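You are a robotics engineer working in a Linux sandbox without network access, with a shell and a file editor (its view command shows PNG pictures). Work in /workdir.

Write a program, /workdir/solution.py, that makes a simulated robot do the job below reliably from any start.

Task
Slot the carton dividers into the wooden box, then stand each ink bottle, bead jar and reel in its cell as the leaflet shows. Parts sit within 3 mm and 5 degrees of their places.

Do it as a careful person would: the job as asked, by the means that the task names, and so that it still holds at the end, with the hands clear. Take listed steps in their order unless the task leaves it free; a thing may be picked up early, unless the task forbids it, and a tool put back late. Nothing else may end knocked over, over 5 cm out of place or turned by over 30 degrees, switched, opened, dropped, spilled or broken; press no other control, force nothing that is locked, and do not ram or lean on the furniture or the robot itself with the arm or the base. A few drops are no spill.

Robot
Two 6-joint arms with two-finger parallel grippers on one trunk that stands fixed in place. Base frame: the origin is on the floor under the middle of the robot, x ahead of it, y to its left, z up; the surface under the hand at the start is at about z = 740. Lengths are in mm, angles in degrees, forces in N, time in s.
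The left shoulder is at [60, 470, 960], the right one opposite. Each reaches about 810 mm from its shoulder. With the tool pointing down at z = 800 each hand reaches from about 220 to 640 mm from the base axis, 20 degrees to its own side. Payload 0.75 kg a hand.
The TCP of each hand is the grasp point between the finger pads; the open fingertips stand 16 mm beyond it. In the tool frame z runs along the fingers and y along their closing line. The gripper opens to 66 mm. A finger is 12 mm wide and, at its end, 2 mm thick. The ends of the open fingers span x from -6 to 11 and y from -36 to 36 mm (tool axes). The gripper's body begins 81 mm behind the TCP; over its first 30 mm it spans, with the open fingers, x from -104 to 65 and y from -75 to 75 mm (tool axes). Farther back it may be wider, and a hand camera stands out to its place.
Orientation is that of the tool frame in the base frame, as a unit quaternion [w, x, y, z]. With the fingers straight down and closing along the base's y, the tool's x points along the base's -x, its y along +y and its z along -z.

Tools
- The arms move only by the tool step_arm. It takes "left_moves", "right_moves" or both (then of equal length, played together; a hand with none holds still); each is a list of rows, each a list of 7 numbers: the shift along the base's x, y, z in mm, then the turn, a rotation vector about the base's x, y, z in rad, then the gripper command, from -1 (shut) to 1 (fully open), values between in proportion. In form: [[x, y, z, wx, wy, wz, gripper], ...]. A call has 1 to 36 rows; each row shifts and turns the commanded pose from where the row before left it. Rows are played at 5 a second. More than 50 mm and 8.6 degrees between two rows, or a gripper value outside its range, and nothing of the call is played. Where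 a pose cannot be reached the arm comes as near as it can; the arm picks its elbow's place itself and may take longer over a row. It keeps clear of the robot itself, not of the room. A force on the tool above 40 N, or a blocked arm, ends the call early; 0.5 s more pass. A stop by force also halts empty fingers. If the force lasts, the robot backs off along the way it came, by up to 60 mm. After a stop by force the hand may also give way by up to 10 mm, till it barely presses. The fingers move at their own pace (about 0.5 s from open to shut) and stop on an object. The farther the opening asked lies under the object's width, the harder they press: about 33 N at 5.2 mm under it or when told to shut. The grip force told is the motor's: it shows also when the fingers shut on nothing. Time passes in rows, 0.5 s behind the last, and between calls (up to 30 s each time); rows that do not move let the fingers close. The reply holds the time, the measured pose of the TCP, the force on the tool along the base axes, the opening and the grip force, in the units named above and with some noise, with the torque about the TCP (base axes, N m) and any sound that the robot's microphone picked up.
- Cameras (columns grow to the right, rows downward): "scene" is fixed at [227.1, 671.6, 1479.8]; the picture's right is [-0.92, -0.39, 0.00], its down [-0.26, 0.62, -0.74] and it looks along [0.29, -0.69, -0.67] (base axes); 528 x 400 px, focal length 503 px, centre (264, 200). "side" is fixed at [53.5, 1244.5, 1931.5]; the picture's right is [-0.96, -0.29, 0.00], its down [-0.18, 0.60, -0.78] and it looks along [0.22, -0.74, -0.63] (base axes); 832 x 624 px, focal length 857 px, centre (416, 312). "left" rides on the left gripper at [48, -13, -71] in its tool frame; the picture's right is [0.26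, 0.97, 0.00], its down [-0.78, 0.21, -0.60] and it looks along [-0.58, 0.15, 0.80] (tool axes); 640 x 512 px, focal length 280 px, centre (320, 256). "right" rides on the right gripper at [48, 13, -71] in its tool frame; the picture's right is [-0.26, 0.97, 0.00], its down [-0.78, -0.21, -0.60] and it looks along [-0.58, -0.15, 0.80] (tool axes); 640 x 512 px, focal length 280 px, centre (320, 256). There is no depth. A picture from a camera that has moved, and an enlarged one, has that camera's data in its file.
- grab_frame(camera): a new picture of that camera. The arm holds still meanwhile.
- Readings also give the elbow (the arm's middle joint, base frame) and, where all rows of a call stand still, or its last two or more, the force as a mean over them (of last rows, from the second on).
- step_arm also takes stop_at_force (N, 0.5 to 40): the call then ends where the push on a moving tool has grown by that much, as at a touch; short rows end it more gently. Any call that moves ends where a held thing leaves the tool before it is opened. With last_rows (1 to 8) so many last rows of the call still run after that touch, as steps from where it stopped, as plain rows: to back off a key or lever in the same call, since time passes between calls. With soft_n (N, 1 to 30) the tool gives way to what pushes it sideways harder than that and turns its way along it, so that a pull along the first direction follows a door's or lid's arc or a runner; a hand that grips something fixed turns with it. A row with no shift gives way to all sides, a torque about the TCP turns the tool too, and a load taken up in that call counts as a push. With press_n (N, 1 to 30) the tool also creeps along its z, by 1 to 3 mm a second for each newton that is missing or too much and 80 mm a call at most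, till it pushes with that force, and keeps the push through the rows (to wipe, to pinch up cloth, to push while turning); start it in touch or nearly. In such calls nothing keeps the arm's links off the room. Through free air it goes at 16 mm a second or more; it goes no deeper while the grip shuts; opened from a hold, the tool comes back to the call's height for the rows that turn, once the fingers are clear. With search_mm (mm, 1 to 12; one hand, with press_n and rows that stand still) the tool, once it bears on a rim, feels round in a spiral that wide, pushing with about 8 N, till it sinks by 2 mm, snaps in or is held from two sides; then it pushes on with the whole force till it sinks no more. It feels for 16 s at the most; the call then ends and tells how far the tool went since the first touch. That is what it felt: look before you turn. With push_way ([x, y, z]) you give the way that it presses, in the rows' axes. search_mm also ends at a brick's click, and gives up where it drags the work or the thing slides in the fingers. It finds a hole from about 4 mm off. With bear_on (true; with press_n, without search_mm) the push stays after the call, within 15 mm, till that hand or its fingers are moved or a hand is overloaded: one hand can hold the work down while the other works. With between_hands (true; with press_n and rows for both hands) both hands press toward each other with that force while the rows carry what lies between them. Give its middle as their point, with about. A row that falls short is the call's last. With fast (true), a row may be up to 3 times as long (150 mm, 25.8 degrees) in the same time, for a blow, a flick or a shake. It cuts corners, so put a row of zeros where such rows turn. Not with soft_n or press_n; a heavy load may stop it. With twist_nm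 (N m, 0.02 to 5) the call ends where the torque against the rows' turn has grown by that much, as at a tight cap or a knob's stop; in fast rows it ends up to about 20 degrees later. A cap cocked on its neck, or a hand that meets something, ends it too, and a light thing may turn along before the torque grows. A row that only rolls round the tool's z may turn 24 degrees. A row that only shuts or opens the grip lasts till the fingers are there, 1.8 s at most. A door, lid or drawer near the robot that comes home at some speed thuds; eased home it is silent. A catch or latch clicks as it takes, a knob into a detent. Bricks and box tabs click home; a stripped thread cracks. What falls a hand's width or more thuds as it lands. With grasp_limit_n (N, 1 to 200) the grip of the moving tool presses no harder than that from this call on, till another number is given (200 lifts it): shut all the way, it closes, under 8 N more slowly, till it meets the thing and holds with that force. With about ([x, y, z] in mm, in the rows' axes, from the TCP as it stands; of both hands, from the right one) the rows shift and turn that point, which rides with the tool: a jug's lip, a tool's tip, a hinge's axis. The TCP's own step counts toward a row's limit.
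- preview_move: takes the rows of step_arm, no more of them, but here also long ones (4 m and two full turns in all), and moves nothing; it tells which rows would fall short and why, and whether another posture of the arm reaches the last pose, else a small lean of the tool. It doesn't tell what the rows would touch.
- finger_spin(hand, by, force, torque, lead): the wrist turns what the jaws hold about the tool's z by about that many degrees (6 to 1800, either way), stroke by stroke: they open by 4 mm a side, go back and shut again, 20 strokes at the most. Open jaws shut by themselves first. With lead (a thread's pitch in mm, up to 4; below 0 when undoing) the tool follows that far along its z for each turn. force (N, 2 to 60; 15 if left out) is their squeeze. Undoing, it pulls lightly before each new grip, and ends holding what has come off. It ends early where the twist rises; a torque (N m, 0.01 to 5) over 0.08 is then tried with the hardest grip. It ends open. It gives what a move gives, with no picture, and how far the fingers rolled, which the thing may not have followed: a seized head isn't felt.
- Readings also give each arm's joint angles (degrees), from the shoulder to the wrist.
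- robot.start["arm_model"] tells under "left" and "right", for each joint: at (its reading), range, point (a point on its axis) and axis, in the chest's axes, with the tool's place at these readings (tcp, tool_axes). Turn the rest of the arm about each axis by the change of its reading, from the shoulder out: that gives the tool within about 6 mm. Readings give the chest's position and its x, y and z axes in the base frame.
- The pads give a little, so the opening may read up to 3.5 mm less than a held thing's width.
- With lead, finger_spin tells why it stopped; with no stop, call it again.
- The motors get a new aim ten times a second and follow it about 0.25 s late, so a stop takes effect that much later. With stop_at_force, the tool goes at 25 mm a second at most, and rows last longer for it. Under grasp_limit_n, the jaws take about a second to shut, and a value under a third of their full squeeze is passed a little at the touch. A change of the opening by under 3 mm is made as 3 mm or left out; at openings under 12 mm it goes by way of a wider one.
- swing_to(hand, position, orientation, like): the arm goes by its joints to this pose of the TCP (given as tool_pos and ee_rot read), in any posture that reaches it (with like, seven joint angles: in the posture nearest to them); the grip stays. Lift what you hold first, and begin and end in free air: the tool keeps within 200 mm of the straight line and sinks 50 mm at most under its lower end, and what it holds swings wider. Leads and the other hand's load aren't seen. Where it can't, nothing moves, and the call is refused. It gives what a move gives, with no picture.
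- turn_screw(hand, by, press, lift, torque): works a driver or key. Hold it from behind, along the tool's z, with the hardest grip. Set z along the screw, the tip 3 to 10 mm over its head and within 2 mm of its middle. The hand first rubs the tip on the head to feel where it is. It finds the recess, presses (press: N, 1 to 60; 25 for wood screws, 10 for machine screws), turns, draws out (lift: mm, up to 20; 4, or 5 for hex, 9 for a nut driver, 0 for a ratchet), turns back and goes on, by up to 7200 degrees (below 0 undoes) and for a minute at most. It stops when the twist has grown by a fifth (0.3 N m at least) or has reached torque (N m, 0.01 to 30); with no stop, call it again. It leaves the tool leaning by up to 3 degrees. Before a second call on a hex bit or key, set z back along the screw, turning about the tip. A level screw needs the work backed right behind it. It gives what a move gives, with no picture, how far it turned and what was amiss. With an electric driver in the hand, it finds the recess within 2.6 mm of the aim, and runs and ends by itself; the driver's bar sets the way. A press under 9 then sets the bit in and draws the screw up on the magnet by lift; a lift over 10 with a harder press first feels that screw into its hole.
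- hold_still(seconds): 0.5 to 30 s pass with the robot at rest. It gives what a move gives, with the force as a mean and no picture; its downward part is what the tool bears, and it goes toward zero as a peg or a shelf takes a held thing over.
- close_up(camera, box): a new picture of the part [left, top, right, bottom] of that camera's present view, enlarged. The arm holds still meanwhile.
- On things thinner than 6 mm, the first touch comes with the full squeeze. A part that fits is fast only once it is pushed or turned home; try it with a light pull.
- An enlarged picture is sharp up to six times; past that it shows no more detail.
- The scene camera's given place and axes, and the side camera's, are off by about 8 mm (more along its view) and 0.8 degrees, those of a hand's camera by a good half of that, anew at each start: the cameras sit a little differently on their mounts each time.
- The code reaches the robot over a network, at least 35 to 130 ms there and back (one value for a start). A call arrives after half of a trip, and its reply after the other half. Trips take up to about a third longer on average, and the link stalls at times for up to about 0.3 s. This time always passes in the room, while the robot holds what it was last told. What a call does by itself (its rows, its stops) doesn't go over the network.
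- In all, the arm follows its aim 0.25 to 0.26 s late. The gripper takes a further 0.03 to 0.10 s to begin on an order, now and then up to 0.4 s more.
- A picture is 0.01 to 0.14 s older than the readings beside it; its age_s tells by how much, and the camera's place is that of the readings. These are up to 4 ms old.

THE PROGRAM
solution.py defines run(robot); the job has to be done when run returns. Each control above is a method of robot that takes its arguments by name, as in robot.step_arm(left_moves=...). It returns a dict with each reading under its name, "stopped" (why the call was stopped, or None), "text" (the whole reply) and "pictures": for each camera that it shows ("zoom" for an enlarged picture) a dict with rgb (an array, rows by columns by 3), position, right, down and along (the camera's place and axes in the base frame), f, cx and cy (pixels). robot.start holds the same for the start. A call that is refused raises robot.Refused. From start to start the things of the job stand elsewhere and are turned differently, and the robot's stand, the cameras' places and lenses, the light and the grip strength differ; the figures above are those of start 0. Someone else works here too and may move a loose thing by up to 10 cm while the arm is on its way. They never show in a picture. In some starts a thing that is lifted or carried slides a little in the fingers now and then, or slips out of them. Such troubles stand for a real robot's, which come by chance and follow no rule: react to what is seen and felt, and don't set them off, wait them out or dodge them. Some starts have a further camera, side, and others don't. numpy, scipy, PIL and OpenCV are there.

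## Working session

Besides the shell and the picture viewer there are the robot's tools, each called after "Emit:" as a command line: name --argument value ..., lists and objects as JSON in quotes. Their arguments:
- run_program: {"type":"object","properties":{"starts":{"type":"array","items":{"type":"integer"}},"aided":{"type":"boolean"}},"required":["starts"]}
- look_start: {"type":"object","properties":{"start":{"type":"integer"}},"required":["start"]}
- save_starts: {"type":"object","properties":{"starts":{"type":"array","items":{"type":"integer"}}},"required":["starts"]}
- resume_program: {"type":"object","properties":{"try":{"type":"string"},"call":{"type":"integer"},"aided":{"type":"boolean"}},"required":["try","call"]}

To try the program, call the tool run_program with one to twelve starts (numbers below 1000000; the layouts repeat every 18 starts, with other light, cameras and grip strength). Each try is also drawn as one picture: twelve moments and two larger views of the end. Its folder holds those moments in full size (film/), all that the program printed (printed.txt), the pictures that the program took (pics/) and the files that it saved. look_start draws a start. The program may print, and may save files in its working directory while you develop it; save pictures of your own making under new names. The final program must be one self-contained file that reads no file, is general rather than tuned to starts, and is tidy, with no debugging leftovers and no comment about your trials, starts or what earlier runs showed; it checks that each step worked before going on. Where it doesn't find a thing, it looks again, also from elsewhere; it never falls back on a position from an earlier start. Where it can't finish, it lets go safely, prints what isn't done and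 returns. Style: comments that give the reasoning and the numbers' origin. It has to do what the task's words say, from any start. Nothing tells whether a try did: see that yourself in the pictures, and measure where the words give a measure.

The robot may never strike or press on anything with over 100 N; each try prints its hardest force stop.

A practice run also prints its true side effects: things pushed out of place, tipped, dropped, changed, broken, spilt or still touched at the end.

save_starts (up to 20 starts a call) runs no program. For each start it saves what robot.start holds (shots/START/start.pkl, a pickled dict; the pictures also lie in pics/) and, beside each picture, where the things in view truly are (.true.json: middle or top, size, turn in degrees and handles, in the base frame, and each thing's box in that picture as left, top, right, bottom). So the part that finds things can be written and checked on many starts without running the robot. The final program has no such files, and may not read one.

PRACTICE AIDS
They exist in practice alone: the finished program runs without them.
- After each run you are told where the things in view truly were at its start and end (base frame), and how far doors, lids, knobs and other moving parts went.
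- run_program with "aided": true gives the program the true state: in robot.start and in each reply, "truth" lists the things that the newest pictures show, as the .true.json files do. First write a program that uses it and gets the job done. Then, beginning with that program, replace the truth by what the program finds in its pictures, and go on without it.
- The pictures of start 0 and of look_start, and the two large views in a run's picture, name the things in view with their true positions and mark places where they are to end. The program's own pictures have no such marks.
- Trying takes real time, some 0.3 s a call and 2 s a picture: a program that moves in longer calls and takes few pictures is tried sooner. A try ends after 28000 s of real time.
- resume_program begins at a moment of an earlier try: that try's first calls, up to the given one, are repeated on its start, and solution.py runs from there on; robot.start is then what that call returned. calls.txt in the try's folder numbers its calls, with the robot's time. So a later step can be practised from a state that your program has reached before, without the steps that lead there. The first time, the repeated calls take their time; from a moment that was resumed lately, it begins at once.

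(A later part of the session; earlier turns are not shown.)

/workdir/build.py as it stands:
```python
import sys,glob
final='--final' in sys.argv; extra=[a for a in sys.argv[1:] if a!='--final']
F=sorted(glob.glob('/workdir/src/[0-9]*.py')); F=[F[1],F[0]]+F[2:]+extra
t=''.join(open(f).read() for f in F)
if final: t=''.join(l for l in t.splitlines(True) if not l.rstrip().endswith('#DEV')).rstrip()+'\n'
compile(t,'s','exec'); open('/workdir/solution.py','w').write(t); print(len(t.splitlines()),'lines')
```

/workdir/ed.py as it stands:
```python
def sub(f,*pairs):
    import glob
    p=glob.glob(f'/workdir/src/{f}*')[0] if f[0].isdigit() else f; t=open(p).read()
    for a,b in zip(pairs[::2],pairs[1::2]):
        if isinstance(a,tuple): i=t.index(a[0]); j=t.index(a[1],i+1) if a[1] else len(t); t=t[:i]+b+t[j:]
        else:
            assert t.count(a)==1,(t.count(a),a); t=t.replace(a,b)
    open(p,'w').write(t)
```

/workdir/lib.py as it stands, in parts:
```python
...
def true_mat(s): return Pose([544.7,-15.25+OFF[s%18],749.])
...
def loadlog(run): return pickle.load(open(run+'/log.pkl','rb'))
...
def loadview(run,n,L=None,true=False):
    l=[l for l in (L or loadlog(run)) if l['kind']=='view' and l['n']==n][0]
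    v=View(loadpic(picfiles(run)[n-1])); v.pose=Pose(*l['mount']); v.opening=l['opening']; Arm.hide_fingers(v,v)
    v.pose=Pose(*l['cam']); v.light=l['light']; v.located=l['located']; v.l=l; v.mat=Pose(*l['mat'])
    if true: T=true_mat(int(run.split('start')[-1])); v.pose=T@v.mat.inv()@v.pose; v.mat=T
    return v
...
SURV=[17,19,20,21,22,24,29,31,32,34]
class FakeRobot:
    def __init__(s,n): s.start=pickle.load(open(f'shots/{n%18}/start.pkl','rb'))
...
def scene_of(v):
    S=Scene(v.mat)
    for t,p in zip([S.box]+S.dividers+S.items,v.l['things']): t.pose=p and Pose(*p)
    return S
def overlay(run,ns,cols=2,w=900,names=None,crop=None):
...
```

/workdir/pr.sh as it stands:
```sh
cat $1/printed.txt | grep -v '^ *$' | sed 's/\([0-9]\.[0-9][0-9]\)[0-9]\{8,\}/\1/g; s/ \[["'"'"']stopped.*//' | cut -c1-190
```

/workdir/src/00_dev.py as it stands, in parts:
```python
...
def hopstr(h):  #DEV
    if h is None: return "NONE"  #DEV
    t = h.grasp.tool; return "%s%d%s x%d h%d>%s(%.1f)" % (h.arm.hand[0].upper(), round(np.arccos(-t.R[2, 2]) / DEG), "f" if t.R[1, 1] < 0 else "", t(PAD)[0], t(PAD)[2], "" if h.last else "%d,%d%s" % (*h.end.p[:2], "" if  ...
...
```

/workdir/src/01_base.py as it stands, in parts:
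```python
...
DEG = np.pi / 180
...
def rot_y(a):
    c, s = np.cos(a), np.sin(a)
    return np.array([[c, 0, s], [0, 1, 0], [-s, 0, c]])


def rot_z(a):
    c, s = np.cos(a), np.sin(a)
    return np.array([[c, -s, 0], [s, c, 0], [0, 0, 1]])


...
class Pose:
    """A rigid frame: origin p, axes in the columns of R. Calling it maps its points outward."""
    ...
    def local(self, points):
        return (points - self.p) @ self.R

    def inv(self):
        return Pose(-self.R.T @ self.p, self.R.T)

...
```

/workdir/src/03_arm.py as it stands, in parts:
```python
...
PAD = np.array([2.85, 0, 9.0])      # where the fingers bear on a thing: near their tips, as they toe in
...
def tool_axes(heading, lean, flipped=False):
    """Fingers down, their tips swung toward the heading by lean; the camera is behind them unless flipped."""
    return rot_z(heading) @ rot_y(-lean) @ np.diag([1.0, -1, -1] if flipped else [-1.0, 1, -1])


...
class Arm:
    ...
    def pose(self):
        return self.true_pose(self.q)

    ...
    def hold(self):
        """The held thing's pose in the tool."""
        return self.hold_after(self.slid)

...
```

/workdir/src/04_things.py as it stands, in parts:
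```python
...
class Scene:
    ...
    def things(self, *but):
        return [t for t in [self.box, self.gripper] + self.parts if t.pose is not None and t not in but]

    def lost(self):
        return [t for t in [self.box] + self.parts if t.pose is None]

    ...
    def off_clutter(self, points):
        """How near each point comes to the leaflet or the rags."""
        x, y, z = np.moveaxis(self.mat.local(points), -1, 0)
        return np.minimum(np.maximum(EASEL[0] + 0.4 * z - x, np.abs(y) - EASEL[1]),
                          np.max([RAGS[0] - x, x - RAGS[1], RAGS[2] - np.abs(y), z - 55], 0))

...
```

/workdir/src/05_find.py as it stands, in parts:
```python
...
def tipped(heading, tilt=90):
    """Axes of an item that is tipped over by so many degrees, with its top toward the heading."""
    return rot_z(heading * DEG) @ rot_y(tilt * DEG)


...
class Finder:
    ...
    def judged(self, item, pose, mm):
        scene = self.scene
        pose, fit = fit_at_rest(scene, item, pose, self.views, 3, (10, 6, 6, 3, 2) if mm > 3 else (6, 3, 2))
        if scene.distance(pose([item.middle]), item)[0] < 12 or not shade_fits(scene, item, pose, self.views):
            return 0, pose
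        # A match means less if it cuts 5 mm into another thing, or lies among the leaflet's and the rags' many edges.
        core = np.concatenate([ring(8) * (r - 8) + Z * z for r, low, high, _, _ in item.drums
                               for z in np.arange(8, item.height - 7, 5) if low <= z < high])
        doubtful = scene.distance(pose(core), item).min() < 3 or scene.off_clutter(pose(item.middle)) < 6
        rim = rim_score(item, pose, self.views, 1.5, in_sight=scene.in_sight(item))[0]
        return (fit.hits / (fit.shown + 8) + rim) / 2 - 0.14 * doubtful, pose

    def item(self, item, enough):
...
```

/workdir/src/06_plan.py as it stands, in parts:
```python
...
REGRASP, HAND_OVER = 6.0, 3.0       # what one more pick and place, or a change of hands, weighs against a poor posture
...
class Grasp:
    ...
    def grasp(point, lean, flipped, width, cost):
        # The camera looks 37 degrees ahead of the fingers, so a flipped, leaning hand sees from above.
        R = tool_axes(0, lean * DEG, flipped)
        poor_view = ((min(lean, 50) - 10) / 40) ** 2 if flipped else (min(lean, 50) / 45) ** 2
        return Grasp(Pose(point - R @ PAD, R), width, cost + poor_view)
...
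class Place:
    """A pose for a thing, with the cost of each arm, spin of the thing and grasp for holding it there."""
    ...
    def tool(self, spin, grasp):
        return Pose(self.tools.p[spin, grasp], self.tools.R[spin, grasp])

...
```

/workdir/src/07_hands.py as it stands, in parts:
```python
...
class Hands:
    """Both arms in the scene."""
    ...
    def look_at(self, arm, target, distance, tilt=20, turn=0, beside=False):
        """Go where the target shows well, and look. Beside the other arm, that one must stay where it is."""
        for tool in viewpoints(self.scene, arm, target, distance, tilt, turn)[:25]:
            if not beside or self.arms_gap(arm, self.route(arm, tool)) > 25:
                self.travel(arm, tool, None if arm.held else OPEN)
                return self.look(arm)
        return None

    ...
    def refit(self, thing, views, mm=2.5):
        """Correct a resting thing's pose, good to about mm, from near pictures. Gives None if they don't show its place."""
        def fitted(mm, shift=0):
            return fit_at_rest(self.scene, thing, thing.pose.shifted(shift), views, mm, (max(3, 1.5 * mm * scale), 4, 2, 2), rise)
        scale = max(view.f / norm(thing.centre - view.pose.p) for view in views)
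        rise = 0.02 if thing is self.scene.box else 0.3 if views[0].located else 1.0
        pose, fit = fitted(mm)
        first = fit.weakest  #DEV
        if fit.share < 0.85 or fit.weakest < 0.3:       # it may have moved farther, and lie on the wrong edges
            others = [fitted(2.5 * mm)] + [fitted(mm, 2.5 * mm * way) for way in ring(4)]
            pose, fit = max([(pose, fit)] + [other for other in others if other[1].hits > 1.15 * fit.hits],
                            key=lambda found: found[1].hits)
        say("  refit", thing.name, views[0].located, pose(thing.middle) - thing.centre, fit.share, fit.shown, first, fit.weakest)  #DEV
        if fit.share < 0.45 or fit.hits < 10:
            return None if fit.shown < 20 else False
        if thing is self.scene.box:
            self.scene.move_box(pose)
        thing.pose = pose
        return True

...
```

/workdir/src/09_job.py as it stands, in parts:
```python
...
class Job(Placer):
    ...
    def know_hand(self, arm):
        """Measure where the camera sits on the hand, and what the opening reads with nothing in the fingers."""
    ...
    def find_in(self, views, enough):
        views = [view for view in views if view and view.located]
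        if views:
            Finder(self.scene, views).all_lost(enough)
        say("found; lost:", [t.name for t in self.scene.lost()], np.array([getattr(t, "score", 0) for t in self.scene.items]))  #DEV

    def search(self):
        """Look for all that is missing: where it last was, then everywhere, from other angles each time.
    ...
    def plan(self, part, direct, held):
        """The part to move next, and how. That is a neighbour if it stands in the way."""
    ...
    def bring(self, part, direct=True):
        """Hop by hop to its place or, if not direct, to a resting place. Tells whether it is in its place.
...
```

```bash
cd /workdir; ./py - <<'E'
from ed import sub
sub('06','''    def grasp(point, lean, flipped, width, cost):
        # The camera looks 37 degrees ahead of the fingers, so a flipped, leaning hand sees from above.
        R = tool_axes(0, lean * DEG, flipped)
''','''    def grasp(point, lean, flipped, width, cost, axes=np.eye(3)):
        # The camera looks 37 degrees ahead of the fingers, so a flipped, leaning hand sees from above.
        R = axes @ tool_axes(0, lean * DEG, flipped)
''','''(10, body, range(60, 181, 10))) for lean in leans])
''','''(10, body, range(60, 181, 10))) for lean in leans]
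            # One that lies crosswise at arm's length, or along a wall, can only be taken by its two ends.
            + [grasp(thing.middle, lean, False, thing.height, REGRASP, rot_y(-np.pi / 2) @ rot_z(side * np.pi / 2))
               for lean in range(0, 55, 3) for side in (-1, 1)])
''')
sub('07','''        pinched = hold(hold.local(PAD) * ([1, 0, 1] if isinstance(thing, Divider) else Z))
''','''        pinched = hold(grasp.tool(PAD))
''')
sub('09','''        scene = self.scene
        for thing in scene.lost():
            if thing.last_pose''','''        scene, views = self.scene, []
        for thing in scene.lost():
            if thing.last_pose''','''                self.find_in([self.look_at(arm, spot, 270, 10, turn) for arm in arms for turn in (20, -45)], 0.68)
        views = []
''','''                views += [self.look_at(arm, spot, 270, 10, turn) for arm in arms for turn in (20, -45)]
                self.find_in(views, 0.68)
''')
sub('00','''"f" if t.R[1, 1] < 0 else ""''','''"E" if abs(t.R[2, 1]) > .9 else "f" if t.R[1, 1] < 0 else ""''')
E
cat > exp/t33.py <<'E'
from lib import *
import time
run='runs/019_start122'; L=loadlog(run); v=loadview(run,292,L,True); S=scene_of(v); W=true_mat(122)@Pose(*v.l['mat']).inv()
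for t in S.things(): t.pose=W@t.pose
it=[i for i in S.items if i.colour=='grey'][0]; job=Job(FakeRobot(122),S); o=[]; t0=time.time(); print(it.centre,it.pose.R[:,2])
for k in range(8):
    m,h=job.plan(it,True,None); o.append(('' if m is it else m.colour+' ')+hopstr(h))
    if not h or h.last: break
    m.pose=h.end
print(*o,'%.0fs'%(time.time()-t0),flush=True)
E
./py exp/t33.py
```

```text
Traceback (most recent call last):
  File "/workdir/exp/t33.py", line 5, in <module>
    it=[i for i in S.items if i.colour=='grey'][0]; job=Job(FakeRobot(122),S); o=[]; t0=time.time(); print(it.centre,it.pose.R[:,2])
                                                        ~~~^^^^^^^^^^^^^^^^^^
  File "/workdir/src/09_job.py", line 11, in __init__
    self.mishaps = (Failed, robot.Refused, np.linalg.LinAlgError)       # the last: a picture with too little to fit
                            ^^^^^^^^^^^^^
AttributeError: 'FakeRobot' object has no attribute 'Refused'
```

```bash
cd /workdir; for r in runs/019_*; do echo "== $r $(sh pr.sh $r | grep errors | tail -1 | cut -c1-140)"; sh pr.sh $r | grep -E 'While|!!|No way' | cut -c1-170; done
```

```text
== runs/019_start112 993/727 p282 errors [0.67 0.99 0.35 0.37 0.29 0.45 0.87 1.53 1.61 0.65 1.5 0.79 0.67 0.76 0.64 0.59 1.23] [-20.89 -0.86 -0.2] [0.0 0.0 -0.14
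== runs/019_start113 1054/709 p286 errors [0.25 0.27 0.09 0.52 0.46 1.72 0.79 1.17 1.16 1.16 1.05 1.45 0.27 0.45 0.99 0.72 0.54] [-19.85 0.12 -0.23] [0.0 0.0 -0.
   !! [690.4, 455]
While bringing the teal jar: the teal jar slipped out of the left hand.
== runs/019_start114 990/712 p273 errors [0.05 0.2 0.35 0.37 0.35 0.37 1.33 0.74 0.85 0.87 1.39 0.59 0.95 1.17 1.36 0.48 0.72] [-19.32 -0.6 -0.21] [0.0 0.0 -0.11
== runs/019_start115 1086/772 p307 errors [0.55 0.65 0.38 0.48 0.5 1.17 0.48 1.49 0.57 0.95 0.65 0.73 0.86 1.66 0.31 1.02 0.54] [-19.32 1.28 -0.23] [0.0 0.0 0.59
== runs/019_start116 938/655 p265 errors [0.05 0.27 0.47 0.39 0.42 0.72 0.92 1.04 1.35 0.56 0.7 1.1 0.67 0.63 1.04 0.64 1.15] [-19.14 0.83 -0.21] [0.0 0.0 -0.31]
   !! [404.9, 287]
While bringing the yellow bottle: the yellow bottle slipped out of the left hand.
== runs/019_start117 1054/731 p286 errors [0.23 0.25 0.26 0.29 0.31 0.79 0.52 1.19 0.67 1.13 1.59 1.05 1.01 1.5 0.28 0.96 0.56] [-20.4 -0.2 -0.19] [0.0 0.0 -0.23
While bringing the green bottle: the green bottle is not where it was.
== runs/019_start118 1035/740 p283 errors [0.19 0.27 0.31 0.38 0.17 1.46 1.12 0.99 1.43 0.68 0.99 1.4 0.86 0.39 1.42 0.36 0.47] [-19.94 0.06 -0.22] [0.0 0.0 -0.6
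== runs/019_start119 1089/785 p318 errors [0.07 0.2 0.16 0.31 0.35 0.84 1.57 0.59 0.61 0.86 1.04 0.98 1.07 0.76 1.02 0.71 0.66] [-19.97 -0.29 -0.19] [0.0 0.0 -0.
While bringing the teal jar: the teal jar is not where it was.
== runs/019_start121 1077/717 p281 errors [0.24 0.15 0.44 0.41 0.12 0.83 0.97 1.72 0.31 0.89 1.26 0.78 1.76 0.39 0.96 0.58 0.59] [-20.38 0.53 -0.25] [0.0 0.0 -0.
While bringing the purple jar: the purple jar is not where it was.
While bringing the purple jar: the purple jar is not where it was.
== runs/019_start122 1203/734 p300 errors [0.2 0.22 0.28 0.44 0.35 1.28 1.12 0.53 0.82 1.24 0.98 1.06 1.03 1.01 1.32 inf 0.42] [-19.58 0.33 -0.26] [0.0 0.0 -0.49
While bringing the grey reel: the grey reel is not where it was.
No way to move the grey reel just now.
No way to move the grey reel just now.
No way to move the grey reel just now.
== runs/019_start128 1100/750 p288 errors [0.12 0.03 0.27 0.41 0.38 0.47 1.07 0.78 0.63 0.39 0.73 0.89 0.63 0.36 1.41 0.88 1.12] [-19.35 -0.14 -0.23] [0.0 0.0 -0
   !! [360.0, 251]
While bringing the yellow bottle: the yellow bottle slipped out of the right hand.
While bringing the red bottle: the red bottle is not where it was.
== runs/019_start129 1123/795 p306 errors [0.07 0.07 0.26 0.33 0.42 0.5 1.48 1.81 0.38 1.5 0.69 1.46 0.35 0.55 0.6 0.56 0.97] [-18.14 -0.66 -0.19] [0.0 0.0 0.13]
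While bringing the red bottle: the red bottle is not where it was.
```

```bash
cd /workdir; sed -i 's/^class FakeRobot:/class FakeRobot:\n    Refused=KeyError/' lib.py; ./py exp/t33.py; sh pr.sh runs/019_start121 | grep -n -B6 -A8 'purple jar is not' | cut -c1-150
```

```text
[ 727.84 -175.17  756.  ] [ 0.04  1.   -0.  ]
NONE 31s
206-494/358 p155   down [1.2 -0.09 -1.74 -0.12 -0.28 -0.38] [0.3 0.4 -1.0]
207-496/361 p157   refit box True [-0.02 -0.1 -0.0] 0.88 93 0.9 0.9
208-496/361 p157   refit teal jar True [-1.06 0.42 0.11] 0.93 56 0.78 0.78
209-496/361 p157   placed [-1.08 0.38 0.11]
210-498/362 p157 purple jar R40f x0 h36>(2.2)
211-505/364 p158   refit purple jar True [5.41 -0.34 -0.0] 0.37 60 0.53 0.2
212:While bringing the purple jar: the purple jar is not where it was.
213-513/368 p160 found; lost: [] [0.94 0.89 0.83 0.74 0.89 0.81 0.72 0.89 0.91 0.87 0.7 0.93]
214-513/368 p160 purple jar R40f x0 h36>(2.2)
215-520/370 p161   refit purple jar True [-0.01 -0.23 -0.02] 0.77 32 0.48 0.76
216-523/373 p162   refit purple jar True [3.2 0.79 -0.01] 0.37 56 0.53 0.1
217:While bringing the purple jar: the purple jar is not where it was.
218-534/378 p164 found; lost: [] [0.94 0.89 0.83 0.74 0.89 0.81 0.71 0.89 0.91 0.87 0.7 0.93]
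219-534/378 p164 purple jar R40f x0 h36>(2.2)
220-541/380 p165   refit purple jar True [-0.06 -0.12 -0.02] 0.75 32 0.5 0.64
221-544/383 p166   refit purple jar True [-0.58 1.01 -0.03] 0.60 32 0.48 0.48
222-546/384 p166   at grasp [-0.35 0.03 -0.2 -0.28 -0.1 -0.2]
223-547/385 p166   shut 34.0 32.3 28.7
224-562/392 p169   refit box True [-0.03 0.15 -0.0] 0.99 227 0.96 0.96
225-562/392 p169   hold purple jar 0.94 0.94 0.58 [0.81 0.05 0.13] [0.0 0.2 -0.0] opening 32.3
```

```bash
cd /workdir; ./py - <<'E'
from lib import *
overlay('runs/019_start121',[158,162],2,800,names=['purple'])
E
cat src/02_view.py | sed -n 1,175p
```

```text
# ---------------------------------------------------------------- pictures

def blur(image, sigma):
    return cv2.GaussianBlur(image, (0, 0), sigma)


def sample(image, uv):
    """The image's values at any array of pixel places."""
    flat = np.clip(uv, -1e4, 1e4).astype(np.float32).reshape(-1, 2)
    padded = np.zeros(((len(flat) // 1024 + 1) * 1024, 2), np.float32)
    padded[:len(flat)] = flat
    out = cv2.remap(image, padded.reshape(-1, 1024, 2), None, cv2.INTER_LINEAR, borderMode=cv2.BORDER_REPLICATE)
    return out.reshape((-1,) + image.shape[2:])[:len(flat)].reshape(uv.shape[:-1] + image.shape[2:])


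class View:
    """A picture and its camera. Colours are kept as logarithms: light and colour cast then only add."""

    def __init__(self, picture):
        u, _, vt = np.linalg.svd(np.stack([picture[k] for k in ("right", "down", "along")], 1))
        self.told = Pose(picture["position"], u @ vt)
        self.pose = self.told
        self.f = float(picture["f"])
        self.centre = np.array([picture["cx"], picture["cy"]]) - 0.5
        self.rgb = np.asarray(picture["rgb"])
        self.log = np.log(self.rgb.astype(np.float32) + 8)      # the 8 calms the grain in the dark
        self.smooth = blur(self.log, 0.8)
        self.hidden = np.zeros(self.rgb.shape[:2], np.uint8)    # what the hand's own fingers cover
        self.light = np.zeros(3)
        self.located = False

    def px(self, points):
        p = self.pose.local(points)
        return p[..., :2] / np.maximum(p[..., 2:], 1e-2) * self.f + self.centre

    def ray(self, uv):
        return unit(np.concatenate([(uv - self.centre) / self.f, np.ones_like(uv[..., :1])], -1) @ self.pose.R.T)

    def at_height(self, uv, z):
        d = self.ray(np.asarray(uv, float))
        return self.pose.p + d * (z - self.pose.p[2]) / np.minimum(d[..., 2:], -1e-3)

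    def inside(self, uv, margin=3):
        size = np.array(self.hidden.shape[::-1])
        return np.all((uv > margin) & (uv < size - 1 - margin), axis=-1)

    def shows(self, uv):
        return self.inside(uv) & (sample(self.hidden, uv) == 0)

    def paint(self, mask, points):
        """Fill in what the hull of these points covers in the picture."""
        points = points[self.pose.local(points)[:, 2] > 5]
        if len(points) > 2:
            cv2.fillConvexPoly(mask, cv2.convexHull(np.round(self.px(points)).astype(np.int32)), 255)
        return mask


def corners(low, high):
    return np.array(list(itertools.product(*zip(low, high))), float)


def along_lines(lines, step):
    """Points about a step apart on straight pieces (a, b), and the direction at each."""
    points, ways = [], []
    for a, b in lines:
        a, b = np.array(a, float), np.array(b, float)
        n = max(1, round(norm(b - a) / step))
        points.append(a + np.outer((np.arange(n) + 0.5) / n, b - a))
        ways.append(np.tile(unit(b - a), (n, 1)))
    return np.concatenate(points), np.concatenate(ways)


def image_normals(view, points, ways):
    uv = view.px(points)
    tangent = unit(view.px(points + 0.1 * ways) - uv)
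    return uv, np.stack([tangent[..., 1], -tangent[..., 0]], -1)


def edge_offsets(view, uv, normal, reach):
    """How many pixels along each normal the best colour step lies, and how strong it is."""
    offsets = np.arange(-reach - 1.5, reach + 1.6, 0.5)
    beside = np.stack([-normal[:, 1], normal[:, 0]], -1)[:, None, None] * np.array([-1.5, 0, 1.5])[:, None]
    places = uv[:, None, None] + offsets[:, None, None] * normal[:, None, None] + beside
    line = np.exp(sample(view.log, places)).mean(2)
    # Dividing by the wider surroundings' level counts dark and bright edges alike without shifting them.
    step = norm((line[:, 4:] + line[:, 3:-1] - line[:, 1:-3] - line[:, :-4]) / (2 * line.mean(1, keepdims=True) + 20))
    offsets = offsets[2:-2]
    peak = (step[:, 1:-1] >= step[:, :-2]) & (step[:, 1:-1] >= step[:, 2:])
    merit = peak * np.sqrt(step[:, 1:-1]) * np.exp(-0.7 * (offsets[1:-1] / reach) ** 2)
    i, rows = merit.argmax(1) + 1, np.arange(len(uv))
    a, b, c = step[rows, i - 1], step[rows, i], step[rows, i + 1]
    fine = np.clip(0.25 * (a - c) / np.minimum(a - 2 * b + c, -1e-9), -0.3, 0.3)
    return offsets[i] + fine, b * (merit.max(1) > 0)


class Fit:
    """Result of fit_edges: the numbers, their spread, and how many outline points lie on an edge."""

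    def __init__(self, x, info, slopes, on_edge):
        self.x, self.info, self.hits, self.shown = x, info, on_edge.sum(), len(on_edge)
        self.spread = np.sqrt(np.diag(np.linalg.inv(info)))
        self.share = self.hits / max(self.shown, 1)
        # The share among those points that pin down the worst-supported direction, such as a divider's two ends.
        slack = 10 * np.eye(len(x))
        self.weakest = eigvalsh((slopes.T * on_edge) @ slopes + slack, slopes.T @ slopes + slack)[0]


def fit_edges(outline, spread, views, reaches=(6, 3, 2), in_sight=None):
    """Find the numbers x (expected: zero, give or take spread) that lay an outline on the pictures' edges.

    outline(x, view) gives points, their directions, and which of them face the camera;
    in_sight(view, points) tells which points no other thing hides.
    """
    spread = np.asarray(spread, float)
    x, eye = np.zeros(len(spread)), np.eye(len(spread))
    fit = Fit(x, np.diag(spread ** -2), eye[:0], x[:0])
    unblocked = [in_sight(view, outline(x, view)[0]) if in_sight else True for view in views]
    for reach in reaches:
        slopes, misses, weights = [], [], []
        for view, free in zip(views, unblocked):
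            points, ways, facing = outline(x, view)
            uv, normal = image_normals(view, points, ways)
            use = facing & free & view.shows(uv)
            if use.sum() < 3:
                continue
            uv, normal = uv[use], normal[use]
            miss, strength = edge_offsets(view, uv, normal, reach)
            moved = [view.px(outline(x + 0.01 * spread * e, view)[0][use]) for e in eye]
            slopes.append(np.stack([((m - uv) * normal).sum(1) / 0.01 for m in moved], 1))
            misses.append(miss)
            weights.append(np.clip((strength - 0.04) / 0.08, 0, 1))     # grain alone makes steps of 0.04
        if not slopes:
            return fit
        J, miss, weight = np.concatenate(slopes), np.concatenate(misses), np.concatenate(weights)
        d = np.zeros(len(x))
        for scale in np.geomspace(reach, max(0.7, reach / 4), 7):
            w = weight / (1 + ((J @ d - miss) / scale) ** 2) ** 2
            H = (J.T * w) @ J + eye
            d = np.linalg.solve(H, (J.T * w) @ miss - x / spread)
        x = x + d * spread
        fit = Fit(x, H / np.outer(spread, spread), J, weight * (np.abs(J @ d - miss) < 1.0))
    return fit


# ---------------------------------------------------------------- the mat

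MAT_COLOUR = np.log(np.array([145.0, 110.0, 85.0]) + 8)     # the light that all colours here refer to

# The grid in pieces of one pitch: their middles from the mat's middle, and the direction across each.
_pieces = np.array([(x, y + 10, 0, 1, 0, 0) for x in range(-120, 121, 20) for y in range(-360, 360, 20)]
                   + [(x + 10, y, 0, 0, 1, 0) for x in range(-140, 140, 20) for y in range(-360, 361, 20)], float)
GRID_AT, GRID_ACROSS = _pieces[:, :3], _pieces[:, 3:]


def mat_coloured(log):
    red, yellow = log[..., 0] - log[..., 1], log[..., 1] - log[..., 2]
    return (red > 0.16) & (red < 0.48) & (yellow > 0.06) & (yellow < 0.45)


def find_mat(view):
    """The mat's pose, to 2 cm or so, from a fixed camera: the rectangle that is brown within, not around."""
    cell = 5.0
    xs, ys = np.arange(100, 1000, cell), np.arange(-800, 800, cell)
    uv = view.px(np.stack([*np.meshgrid(xs, ys, indexing="ij"), np.full((len(xs), len(ys)), MAT_Z)], -1))
    log = sample(blur(view.log, 1), uv)
    level = log.mean(-1)
    pale = (log[..., 0] - log[..., 2] < 0.3) & (level > np.median(level[view.inside(uv)]))
    vote = ((mat_coloured(log) * 1.0 - pale) * view.inside(uv)).astype(np.float32)
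    best = []
    for yaw in np.arange(-30, 31, 1.5) * DEG:
        around = np.stack([*np.meshgrid(np.arange(-70, 71), np.arange(-90, 91), indexing="ij")], -1) * cell
        out = (np.abs(around @ rot_z(yaw)[:2, :2]) - MAT_HALF).max(-1)
        kernel = ((out < 0) * 2.0 - (out < 40)) * (out > -60)
        score = cv2.filter2D(vote, -1, kernel.astype(np.float32), borderType=cv2.BORDER_CONSTANT)
        i, j = np.unravel_index(score.argmax(), score.shape)
```

View /workdir/pics/m.png

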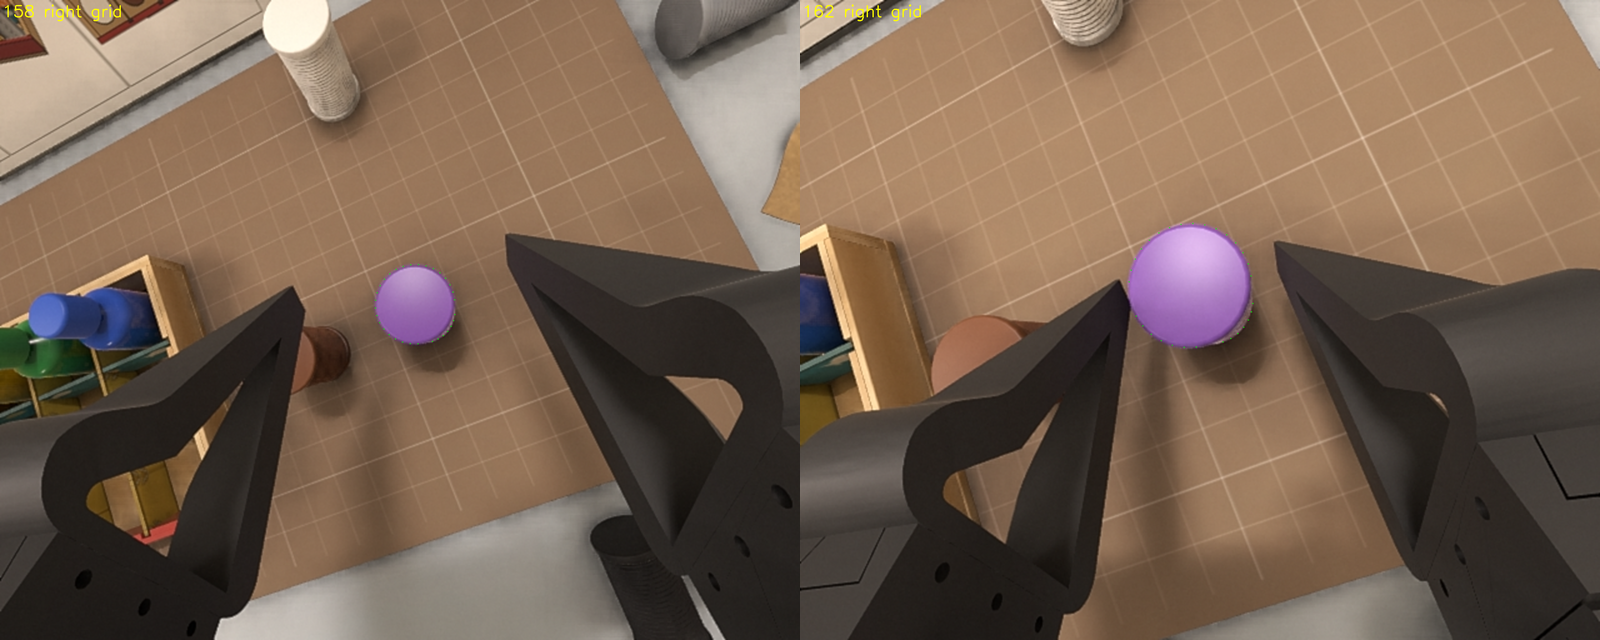

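```bash
cd /workdir; ./py - <<'E'
from ed import sub
sub('07','''            pose, fit = max([(pose, fit)] + [other for other in others if other[1].hits > 1.15 * fit.hits],
                            key=lambda found: found[1].hits)
''','''            better = [(at, other) for at, other in others if other.hits > 1.15 * fit.hits and other.share > fit.share]
            pose, fit = max([(pose, fit)] + better, key=lambda found: found[1].hits * found[1].share)
''')
sub('05','scene.off_clutter(pose(item.middle)) < 6','scene.off_clutter(pose(item.middle)) < item.radius')
E
cat > exp/ends.py <<'E'


_grasps_of = grasps_of
_took = set()
def grasps_of(thing):
    G = _grasps_of(thing)
    if isinstance(thing, Item) and not thing.stands and thing.name not in _took:
        for g in G:
            if abs(g.tool.R[2, 1]) > .9: g.cost -= REGRASP
    return G
_tab = Place.tabulate
def tabulate(self, scene, arms, thing, grasps):
    _tab(self, scene, arms, thing, grasps)
    if isinstance(thing, Item) and not thing.stands and thing.name not in _took and self.pose is thing.pose:
        self.table += [0 if abs(g.tool.R[2, 1]) > .9 else 22 for g in grasps]
Place.tabulate = tabulate
_grip = Hands.grip
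def grip(self, arm, thing, grasp):
    _grip(self, arm, thing, grasp); _took.add(thing.name)
Hands.grip = grip
def work(self):
    for arm in self.arms: self.know_hand(arm)
    self.search()
    for it in self.order:
        if it.pose and not it.stands: self.bring(it)
Job.work = work
plan_making_room = lambda *a: None
E
cat > exp/t33.py <<'E'
from lib import *
import time
run='runs/019_start122'; L=loadlog(run); v=loadview(run,292,L,True); S=scene_of(v); W=true_mat(122)@Pose(*v.l['mat']).inv()
for t in S.things(): t.pose=W@t.pose
it=[i for i in S.items if i.colour=='grey'][0]; job=Job(FakeRobot(122),S); o=[]; t0=time.time(); R=tipped(66); it.pose=Pose(np.array([775,-375,756.])-R@it.middle,R)
for k in range(8):
    m,h=job.plan(it,True,None); o.append(('' if m is it else m.colour+' ')+hopstr(h))
    if not h or h.last: break
    m.pose=h.end
print(*o,'%.0fs'%(time.time()-t0),flush=True)
E
./py exp/t33.py; python3 build.py exp/ends.py
```

```text
NONE 44s
2307 lines
```

Emit:
run_program --starts '[2,3,13,32]'

```text
start 2: the program ran to its end; ended at 243 s after 145 calls; force stops 0; side effects: none; picture: runs/020_start2/film.png
truly, at the start (base frame, mm): long divider middle [565.0, 345.0, 760.0], turned -90.0 degrees; long divider middle [605.0, 345.0, 760.0], turned -90.0 degrees; short divider middle [445.0, 345.0, 760.0], turned -90.0 degrees; short divider middle [485.0, 345.0, 760.0], turned -90.0 degrees; short divider middle [525.0, 345.0, 760.0], turned -90.0 degrees; red ink bottle middle [669.0, -140.0, 778.0], turned -46.0 degrees; yellow ink bottle middle [340.0, -92.0, 756.0], turned 87.0 degrees; green ink bottle middle [625.0, -333.0, 756.0], turned -180.0 degrees; blue ink bottle middle [610.0, -225.0, 778.0], turned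 -92.0 degrees; pink bead jar middle [466.0, -279.0, 772.0], turned 48.0 degrees; teal bead jar middle [500.0, -118.0, 772.0], turned -18.0 degrees; purple bead jar middle [631.0, 108.0, 772.0], turned 16.0 degrees; orange bead jar middle [631.0, 216.0, 772.0], turned -155.0 degrees; white thread reel middle [556.0, -61.0, 775.0], turned 87.0 degrees; brown thread reel middle [670.0, 34.0, 775.0], turned 131.0 degrees; grey thread reel middle [539.0, -262.0, 775.0], turned 33.0 degrees
truly, at the end (base frame, mm): long divider middle [565.0, 345.0, 760.0], turned -90.0 degrees; long divider middle [605.0, 345.0, 760.0], turned -90.0 degrees; short divider middle [445.0, 345.0, 760.0], turned -90.0 degrees; short divider middle [485.0, 345.0, 760.0], turned -90.0 degrees; short divider middle [525.0, 345.0, 760.0], turned -90.0 degrees; red ink bottle middle [669.0, -140.0, 778.0], turned -46.0 degrees; yellow ink bottle middle [570.0, 108.0, 783.0], turned -45.0 degrees; green ink bottle middle [570.0, 64.0, 783.0], turned -88.0 degrees; blue ink bottle middle [610.0, -225.0, 778.0], turned -92.0 degrees; pink bead jar middle [466.0, -279.0, 772.0], turned 48.0 degrees; teal bead jar middle [500.0, -118.0, 772.0], turned -18.0 degrees; purple bead jar middle [631.0, 108.0, 772.0], turned 16.0 degrees; orange bead jar middle [631.0, 216.0, 772.0], turned -156.0 degrees; white thread reel middle [556.0, -61.0, 775.0], turned 87.0 degrees; brown thread reel middle [670.0, 34.0, 775.0], turned 130.0 degrees; grey thread reel middle [539.0, -262.0, 775.0], turned 33.0 degrees



























































































































































































































































































































































































































































































































































































































































































































































































































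





























































































































































































































































































































































































































































































































































































































































































































































































































































































































































































































































































































































































































































































































































































































































































































































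Not in place: long divider, long divider, short divider, short divider, short divider, red bottle, blue bottle, teal jar, purple jar, pink jar, orange jar, brown reel, grey reel, white reel, black reel.

start 3: the program ran to its end; ended at 312 s after 190 calls; force stops 0; side effects: none; picture: runs/020_start3/film.png
truly, at the start (base frame, mm): long divider middle [565.0, 245.0, 760.0], turned -90.0 degrees; long divider middle [605.0, 245.0, 760.0], turned -90.0 degrees; short divider middle [445.0, 245.0, 760.0], turned -90.0 degrees; short divider middle [485.0, 245.0, 760.0], turned -90.0 degrees; short divider middle [525.0, 245.0, 760.0], turned -90.0 degrees; red ink bottle middle [634.0, -244.0, 778.0], turned -15.0 degrees; yellow ink bottle middle [351.0, -138.0, 756.0], turned 87.0 degrees; green ink bottle middle [569.0, -440.0, 756.0], turned -180.0 degrees; blue ink bottle middle [509.0, -365.0, 778.0], turned -109.0 degrees; pink bead jar middle [343.0, -285.0, 757.0], turned 92.0 degrees; teal bead jar middle [672.0, -145.0, 772.0], turned 135.0 degrees; purple bead jar middle [510.0, -237.0, 772.0], turned -90.0 degrees; orange bead jar middle [658.0, 116.0, 772.0], turned 60.0 degrees; white thread reel middle [659.0, -78.0, 775.0], turned 58.0 degrees; brown thread reel middle [510.0, -175.0, 775.0], turned -90.0 degrees; grey thread reel middle [654.0, -366.0, 775.0], turned 155.0 degrees
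truly, at the end (base frame, mm): long divider middle [565.0, 245.0, 760.0], turned -90.0 degrees; long divider middle [605.0, 245.0, 760.0], turned -90.0 degrees; short divider middle [445.0, 245.0, 760.0], turned -90.0 degrees; short divider middle [485.0, 245.0, 760.0], turned -90.0 degrees; short divider middle [525.0, 245.0, 760.0], turned -90.0 degrees; red ink bottle middle [634.0, -244.0, 778.0], turned -15.0 degrees; yellow ink bottle middle [570.0, 8.0, 783.0], turned -9.0 degrees; green ink bottle middle [570.0, -38.0, 783.0], turned -2.0 degrees; blue ink bottle middle [509.0, -365.0, 778.0], turned -109.0 degrees; pink bead jar middle [526.0, 53.0, 777.0], turned -33.0 degrees; teal bead jar middle [672.0, -145.0, 772.0], turned 135.0 degrees; purple bead jar middle [510.0, -237.0, 772.0], turned -90.0 degrees; orange bead jar middle [658.0, 116.0, 772.0], turned 60.0 degrees; white thread reel middle [659.0, -78.0, 775.0], turned 58.0 degrees; brown thread reel middle [510.0, -175.0, 775.0], turned -90.0 degrees; grey thread reel middle [654.0, -366.0, 775.0], turned 155.0 degrees






































































































































































































































































































































































































































































































































































































































































































































































































































































































































































































































































































































































































































































































































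




























































































































































































































































































































































































































































































































































































































































































































































































































































































































































































































































Not in place: long divider, long divider, short divider, short divider, short divider, red bottle, blue bottle, teal jar, purple jar, orange jar, brown reel, grey reel, white reel, black reel.

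start 13: the program ran to its end; ended at 344 s after 207 calls; force stops 0; side effects: none; picture: runs/020_start13/film.png
truly, at the start (base frame, mm): long divider middle [565.0, 345.0, 760.0], turned -90.0 degrees; long divider middle [605.0, 345.0, 760.0], turned -90.0 degrees; short divider middle [445.0, 345.0, 760.0], turned -90.0 degrees; short divider middle [485.0, 345.0, 760.0], turned -90.0 degrees; short divider middle [525.0, 345.0, 760.0], turned -90.0 degrees; red ink bottle middle [653.0, 55.0, 778.0], turned -155.0 degrees; yellow ink bottle middle [282.0, 55.0, 769.0], turned -106.0 degrees; green ink bottle middle [634.0, -239.0, 778.0], turned -106.0 degrees; blue ink bottle middle [560.0, -152.0, 778.0], turned -165.0 degrees; pink bead jar middle [351.0, -282.0, 757.0], turned -90.0 degrees; teal bead jar middle [665.0, -38.0, 772.0], turned -40.0 degrees; purple bead jar middle [510.0, -137.0, 772.0], turned -90.0 degrees; orange bead jar middle [673.0, 200.0, 772.0], turned -32.0 degrees; white thread reel middle [650.0, -137.0, 775.0], turned -90.0 degrees; brown thread reel middle [510.0, -75.0, 775.0], turned -90.0 degrees; grey thread reel middle [593.0, -334.0, 756.0], turned -180.0 degrees
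truly, at the end (base frame, mm): long divider middle [565.0, 345.0, 760.0], turned -90.0 degrees; long divider middle [605.0, 345.0, 760.0], turned -90.0 degrees; short divider middle [445.0, 345.0, 760.0], turned -90.0 degrees; short divider middle [485.0, 345.0, 760.0], turned -90.0 degrees; short divider middle [525.0, 345.0, 760.0], turned -90.0 degrees; red ink bottle middle [653.0, 55.0, 778.0], turned -155.0 degrees; yellow ink bottle middle [282.0, 55.0, 769.0], turned -106.0 degrees; green ink bottle middle [634.0, -239.0, 778.0], turned -106.0 degrees; blue ink bottle middle [560.0, -152.0, 778.0], turned -165.0 degrees; pink bead jar middle [525.0, 152.0, 777.0], turned -15.0 degrees; teal bead jar middle [665.0, -38.0, 772.0], turned -40.0 degrees; purple bead jar middle [510.0, -137.0, 772.0], turned -90.0 degrees; orange bead jar middle [673.0, 200.0, 772.0], turned -32.0 degrees; white thread reel middle [650.0, -137.0, 775.0], turned -90.0 degrees; brown thread reel middle [510.0, -75.0, 775.0], turned -90.0 degrees; grey thread reel middle [481.0, 63.0, 780.0], turned -120.0 degrees
































































































































































































































































































































































































































































































































































































































































































































































































































































































































































































































































































































































































































































































































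




























































































































































































































































































































































































































































































































































































































































































































































































































































































































































































































































Not in place: long divider, long divider, short divider, short divider, short divider, yellow bottle, green bottle, red bottle, blue bottle, teal jar, purple jar, orange jar, brown reel, white reel.

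start 32: the program ran to its end; ended at 274 s after 142 calls; force stops 0; side effects: none; picture: runs/020_start32/film.png
truly, at the start (base frame, mm): long divider middle [565.0, 295.0, 760.0], turned -90.0 degrees; long divider middle [605.0, 295.0, 760.0], turned -90.0 degrees; short divider middle [445.0, 295.0, 760.0], turned -90.0 degrees; short divider middle [485.0, 295.0, 760.0], turned -90.0 degrees; short divider middle [525.0, 295.0, 760.0], turned -90.0 degrees; red ink bottle middle [605.0, -187.0, 778.0], turned -99.0 degrees; yellow ink bottle middle [376.0, -67.0, 769.0], turned -166.0 degrees; green ink bottle middle [527.0, -297.0, 778.0], turned 99.0 degrees; blue ink bottle middle [588.0, -271.0, 778.0], turned -158.0 degrees; pink bead jar middle [409.0, -156.0, 772.0], turned -90.0 degrees; teal bead jar middle [669.0, 30.0, 772.0], turned -124.0 degrees; purple bead jar middle [510.0, -187.0, 772.0], turned -90.0 degrees; orange bead jar middle [644.0, 91.0, 772.0], turned -112.0 degrees; white thread reel middle [566.0, -97.0, 775.0], turned 48.0 degrees; brown thread reel middle [639.0, -87.0, 775.0], turned 165.0 degrees; grey thread reel middle [734.0, -308.0, 756.0], turned 90.0 degrees
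truly, at the end (base frame, mm): long divider middle [565.0, 295.0, 760.0], turned -90.0 degrees; long divider middle [605.0, 295.0, 760.0], turned -90.0 degrees; short divider middle [445.0, 295.0, 760.0], turned -90.0 degrees; short divider middle [485.0, 295.0, 760.0], turned -90.0 degrees; short divider middle [525.0, 295.0, 760.0], turned -90.0 degrees; red ink bottle middle [605.0, -187.0, 778.0], turned -99.0 degrees; yellow ink bottle middle [376.0, -67.0, 769.0], turned -166.0 degrees; green ink bottle middle [527.0, -297.0, 778.0], turned 99.0 degrees; blue ink bottle middle [588.0, -271.0, 778.0], turned -158.0 degrees; pink bead jar middle [409.0, -156.0, 772.0], turned -90.0 degrees; teal bead jar middle [669.0, 30.0, 772.0], turned -124.0 degrees; purple bead jar middle [510.0, -187.0, 772.0], turned -90.0 degrees; orange bead jar middle [644.0, 91.0, 772.0], turned -112.0 degrees; white thread reel middle [566.0, -97.0, 775.0], turned 48.0 degrees; brown thread reel middle [639.0, -87.0, 775.0], turned 165.0 degrees; grey thread reel middle [480.0, 13.0, 780.0], turned 168.0 degrees


































































































































































































































































































































































































































































































































































































































































































































































































































































































































































































































































































































































































































































































































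
















































































































































































































































































































































































































































































































































































































































































































































































































































































































































































































































Not in place: long divider, long divider, short divider, short divider, short divider, yellow bottle, green bottle, red bottle, blue bottle, teal jar, purple jar, pink jar, orange jar, brown reel, white reel.
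```

```bash
cd /workdir; for r in runs/020_*; do echo "== $r"; sh pr.sh $r | grep -A9 -E '[0-9]E x' | grep -v '^--' | cut -c1-130;  sh pr.sh $r | grep -E 'While|!!|No way' | cut -c1-170; done
```

```text
== runs/020_start13
50/40 p16 pink jar R90E x0 h23>455,-96L(9.5)
83/42 p17   refit pink jar True [0.41 -0.19 -0.07] 0.86 58 0.74 0.74
83/42 p17   speckle [0.62 0.12]
87/45 p18   refit pink jar True [0.01 0.16 -0.31] 0.66 52 0.47 0.47
89/47 p18   at grasp [-0.47 -0.21 0.42 0.06 0.04 -0.05]
91/48 p18   shut 47 46.0 24.9
96/51 p19   hold pink jar 1.07 1.07 0.96 [-0.32 -0.17 0.85] [-0.1 -0.0 0.16] opening 46.0
98/53 p20   hold pink jar 1.08 1.08 0.99 [-0.23 0.15 0.8] [-0.2 -0.0 -0.11] opening 46.0
105/57 p21   refit pink jar True [-0.0 -1.16 -0.14] 0.97 58 0.89 0.89
105/57 p21 pink jar L36f x0 h26>(2.4)
145/85 p32 grey reel R90E x0 h26>457,-98L(10.7)
151/87 p33   refit grey reel True [0.03 -0.23 -0.01] 0.74 52 0.6 0.6
154/90 p34   refit grey reel False [0.05 -0.0 -0.16] 0.88 47 0.76 0.76
156/91 p34   at grasp [-0.37 -0.36 -0.72 -0.29 0.3 0.14]
157/92 p34   shut 52 51.0 24.9
164/95 p35   hold grey reel 0.97 0.97 0.8 [0.28 -0.11 0.52] [0.1 -0.0 0.03] opening 51.0
167/97 p36   hold grey reel 1.06 1.06 0.82 [0.35 -0.28 0.4] [0.1 -0.0 0.1] opening 51.0
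173/101 p37   refit grey reel True [0.49 1.36 -0.09] 0.98 52 0.95 0.95
173/101 p37 grey reel L36f x0 h26>(2.5)
186/104 p38   refit grey reel True [-0.19 -0.1 -0.02] 0.94 22 0.88 0.88
228/141 p50 black reel R90E x0 h26>461,-85L(15.4)
239/143 p51   refit black reel True [-0.0 -0.25 -0.18] 0.87 52 0.74 0.74
243/146 p52   refit black reel False [0.15 -0.33 -0.42] 0.83 46 0.65 0.65
244/147 p52   at grasp [-0.18 -0.31 0.07 -0.23 0.18 -0.13]
246/148 p52   shut 52 51.0 25.4
256/152 p53   hold black reel 1.03 1.03 0.67 [-0.42 -0.05 0.65] [0.14 0.0 -0.06] opening 51.0
259/154 p54   hold black reel 0.99 0.99 0.55 [-0.49 -0.01 0.78] [0.16 0.01 -0.16] opening 51.0
265/158 p55   refit black reel True [-0.29 -0.59 -0.16] 0.94 52 0.82 0.82
265/158 p55 black reel R36f x0 h26>435,-85(8.3)
276/160 p56   refit black reel True [0.01 0.06 -0.07] 0.95 27 0.89 0.89
== runs/020_start2
50/40 p16 yellow bottle R90E x0 h29>455,-99L(9.9)
83/42 p17   refit yellow bottle True [-1.55 0.38 0.0] 0.14 58 0.02 0.02
While bringing the yellow bottle: the yellow bottle is not where it was.
88/46 p19 found; lost: [] [0.94 0.87 0.66 0.81 0.82 0.73 0.71 0.85 0.92 0.97 0.79 0.81]
88/46 p19 yellow bottle R90E x0 h29>455,-99L(14.1)
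97/48 p20   refit yellow bottle True [-0.1 -0.24 -0.1] 0.93 58 0.84 0.84
101/51 p21   refit yellow bottle False [0.62 -0.64 0.65] 0.89 48 0.47 0.47
102/52 p21   at grasp [0.69 -0.26 -0.38 0.35 0.27 0.19]
104/53 p21   shut 58 57.0 33.0
108/56 p22   hold yellow bottle 1.07 1.07 0.92 [0.98 -0.2 0.06] [-0.15 0.01 0.7] opening 57.0
111/58 p23   hold yellow bottle 1.01 1.01 0.84 [1.05 -0.18 -0.19] [-0.13 0.02 0.64] opening 57.0
117/62 p24   refit yellow bottle True [-1.29 0.95 0.11] 0.82 58 0.7 0.7
117/62 p24 yellow bottle L36f x0 h26>(2.5)
124/65 p25   refit yellow bottle True [0.83 -0.19 0.17] 0.85 41 0.73 0.73
While bringing the yellow bottle: the yellow bottle is not where it was.
== runs/020_start3
52/40 p16 yellow bottle R90E x0 h29>460,-189L(10.9)
85/42 p17   refit yellow bottle True [-0.3 -0.15 -0.05] 0.97 58 0.84 0.84
89/45 p18   refit yellow bottle True [-0.1 -0.13 0.47] 0.86 51 0.8 0.8
89/45 p18   at grasp [0.26 0.75 -0.65 0.15 -0.17 0.07]
91/46 p18   shut 58 57.2 22.0
96/49 p19   hold yellow bottle 1.01 1.01 0.63 [-0.13 0.04 -1.62] [0.04 -0.02 0.45] opening 57.2
98/51 p20   hold yellow bottle 0.88 0.88 0.59 [-0.01 0.52 -1.69] [-0.13 -0.02 0.09] opening 57.2
104/55 p21   refit yellow bottle True [1.28 0.61 0.13] 0.97 58 0.92 0.92
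104/55 p21 yellow bottle R40f x0 h26>(3.7)
111/57 p22   refit yellow bottle True [0.56 -0.37 0.12] 0.92 36 0.85 0.85
150/86 p34 green bottle R90E x0 h29>460,-189L(9.6)
160/88 p35   refit green bottle True [0.13 -0.17 -0.19] 1.0 58 1.0 1.0
166/93 p36   refit green bottle False [-1.02 -0.07 0.38] 0.85 47 0.47 0.47
169/96 p36   at grasp [-0.02 0.62 0.85 0.33 -0.42 -0.01]
171/97 p36   shut 58 57.2 21.8
178/100 p37   hold green bottle 0.99 0.99 0.53 [1.54 -0.39 0.01] [-0.08 -0.03 -0.56] opening 57.2
181/102 p38   hold green bottle 0.96 0.96 0.66 [1.18 -0.3 0.15] [0.05 -0.03 -0.63] opening 57.2
186/106 p39   refit green bottle True [0.88 -0.38 -0.07] 0.93 58 0.9 0.9
186/106 p39 green bottle R36f x0 h26>(2.3)
192/108 p40   refit green bottle True [0.74 -0.39 0.2] 0.93 34 0.88 0.88
233/139 p52 pink jar R90E x0 h23>455,-186L(11.2)
242/141 p53   refit pink jar True [0.29 -0.31 -0.12] 0.89 58 0.79 0.79
242/141 p53   speckle [0.67 0.15]
248/144 p54   refit pink jar True [-0.09 0.18 -0.37] 0.68 53 0.57 0.57
249/145 p54   at grasp [0.65 -0.08 0.61 -0.08 -0.58 0.21]
251/146 p54   shut 47 46.0 22.0
255/149 p55   hold pink jar 1.04 1.04 0.91 [-0.57 -0.1 0.72] [-0.24 0.01 -0.11] opening 46.0
258/151 p56   hold pink jar 1.05 1.05 0.94 [-0.59 0.16 0.64] [-0.33 0.01 0.11] opening 46.0
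264/155 p57   refit pink jar True [0.41 -0.35 -0.16] 0.98 58 0.96 0.96
264/155 p57 pink jar R36f x0 h26>(4.0)
== runs/020_start32
154/83 p32 black reel R90E x0 h26>305,-102L(17.0)
172/85 p33   refit black reel True [-0.01 0.0 -0.1] 1.0 52 1.0 1.0
175/88 p34   refit black reel False [0.96 -0.89 0.2] 0.95 46 0.88 0.88
177/90 p34   at grasp [-0.12 -0.35 -1.19 0.14 0.19 0.08]
180/91 p34   shut 52 51.0 33.5
191/95 p35   hold black reel 1.0 1.0 0.58 [0.07 0.02 0.77] [0.23 0.01 -0.33] opening 51.0
194/97 p36   hold black reel 0.97 0.97 0.58 [0.01 0.07 0.92] [0.22 0.01 -0.35] opening 51.0
201/101 p37   refit black reel True [0.32 0.45 -0.13] 1.0 52 1.0 1.0
201/101 p37 black reel R44f x0 h26>432,-242(9.1)
211/103 p38   refit black reel True [-0.27 -0.1 -0.12] 1.0 33 1.0 1.0
```

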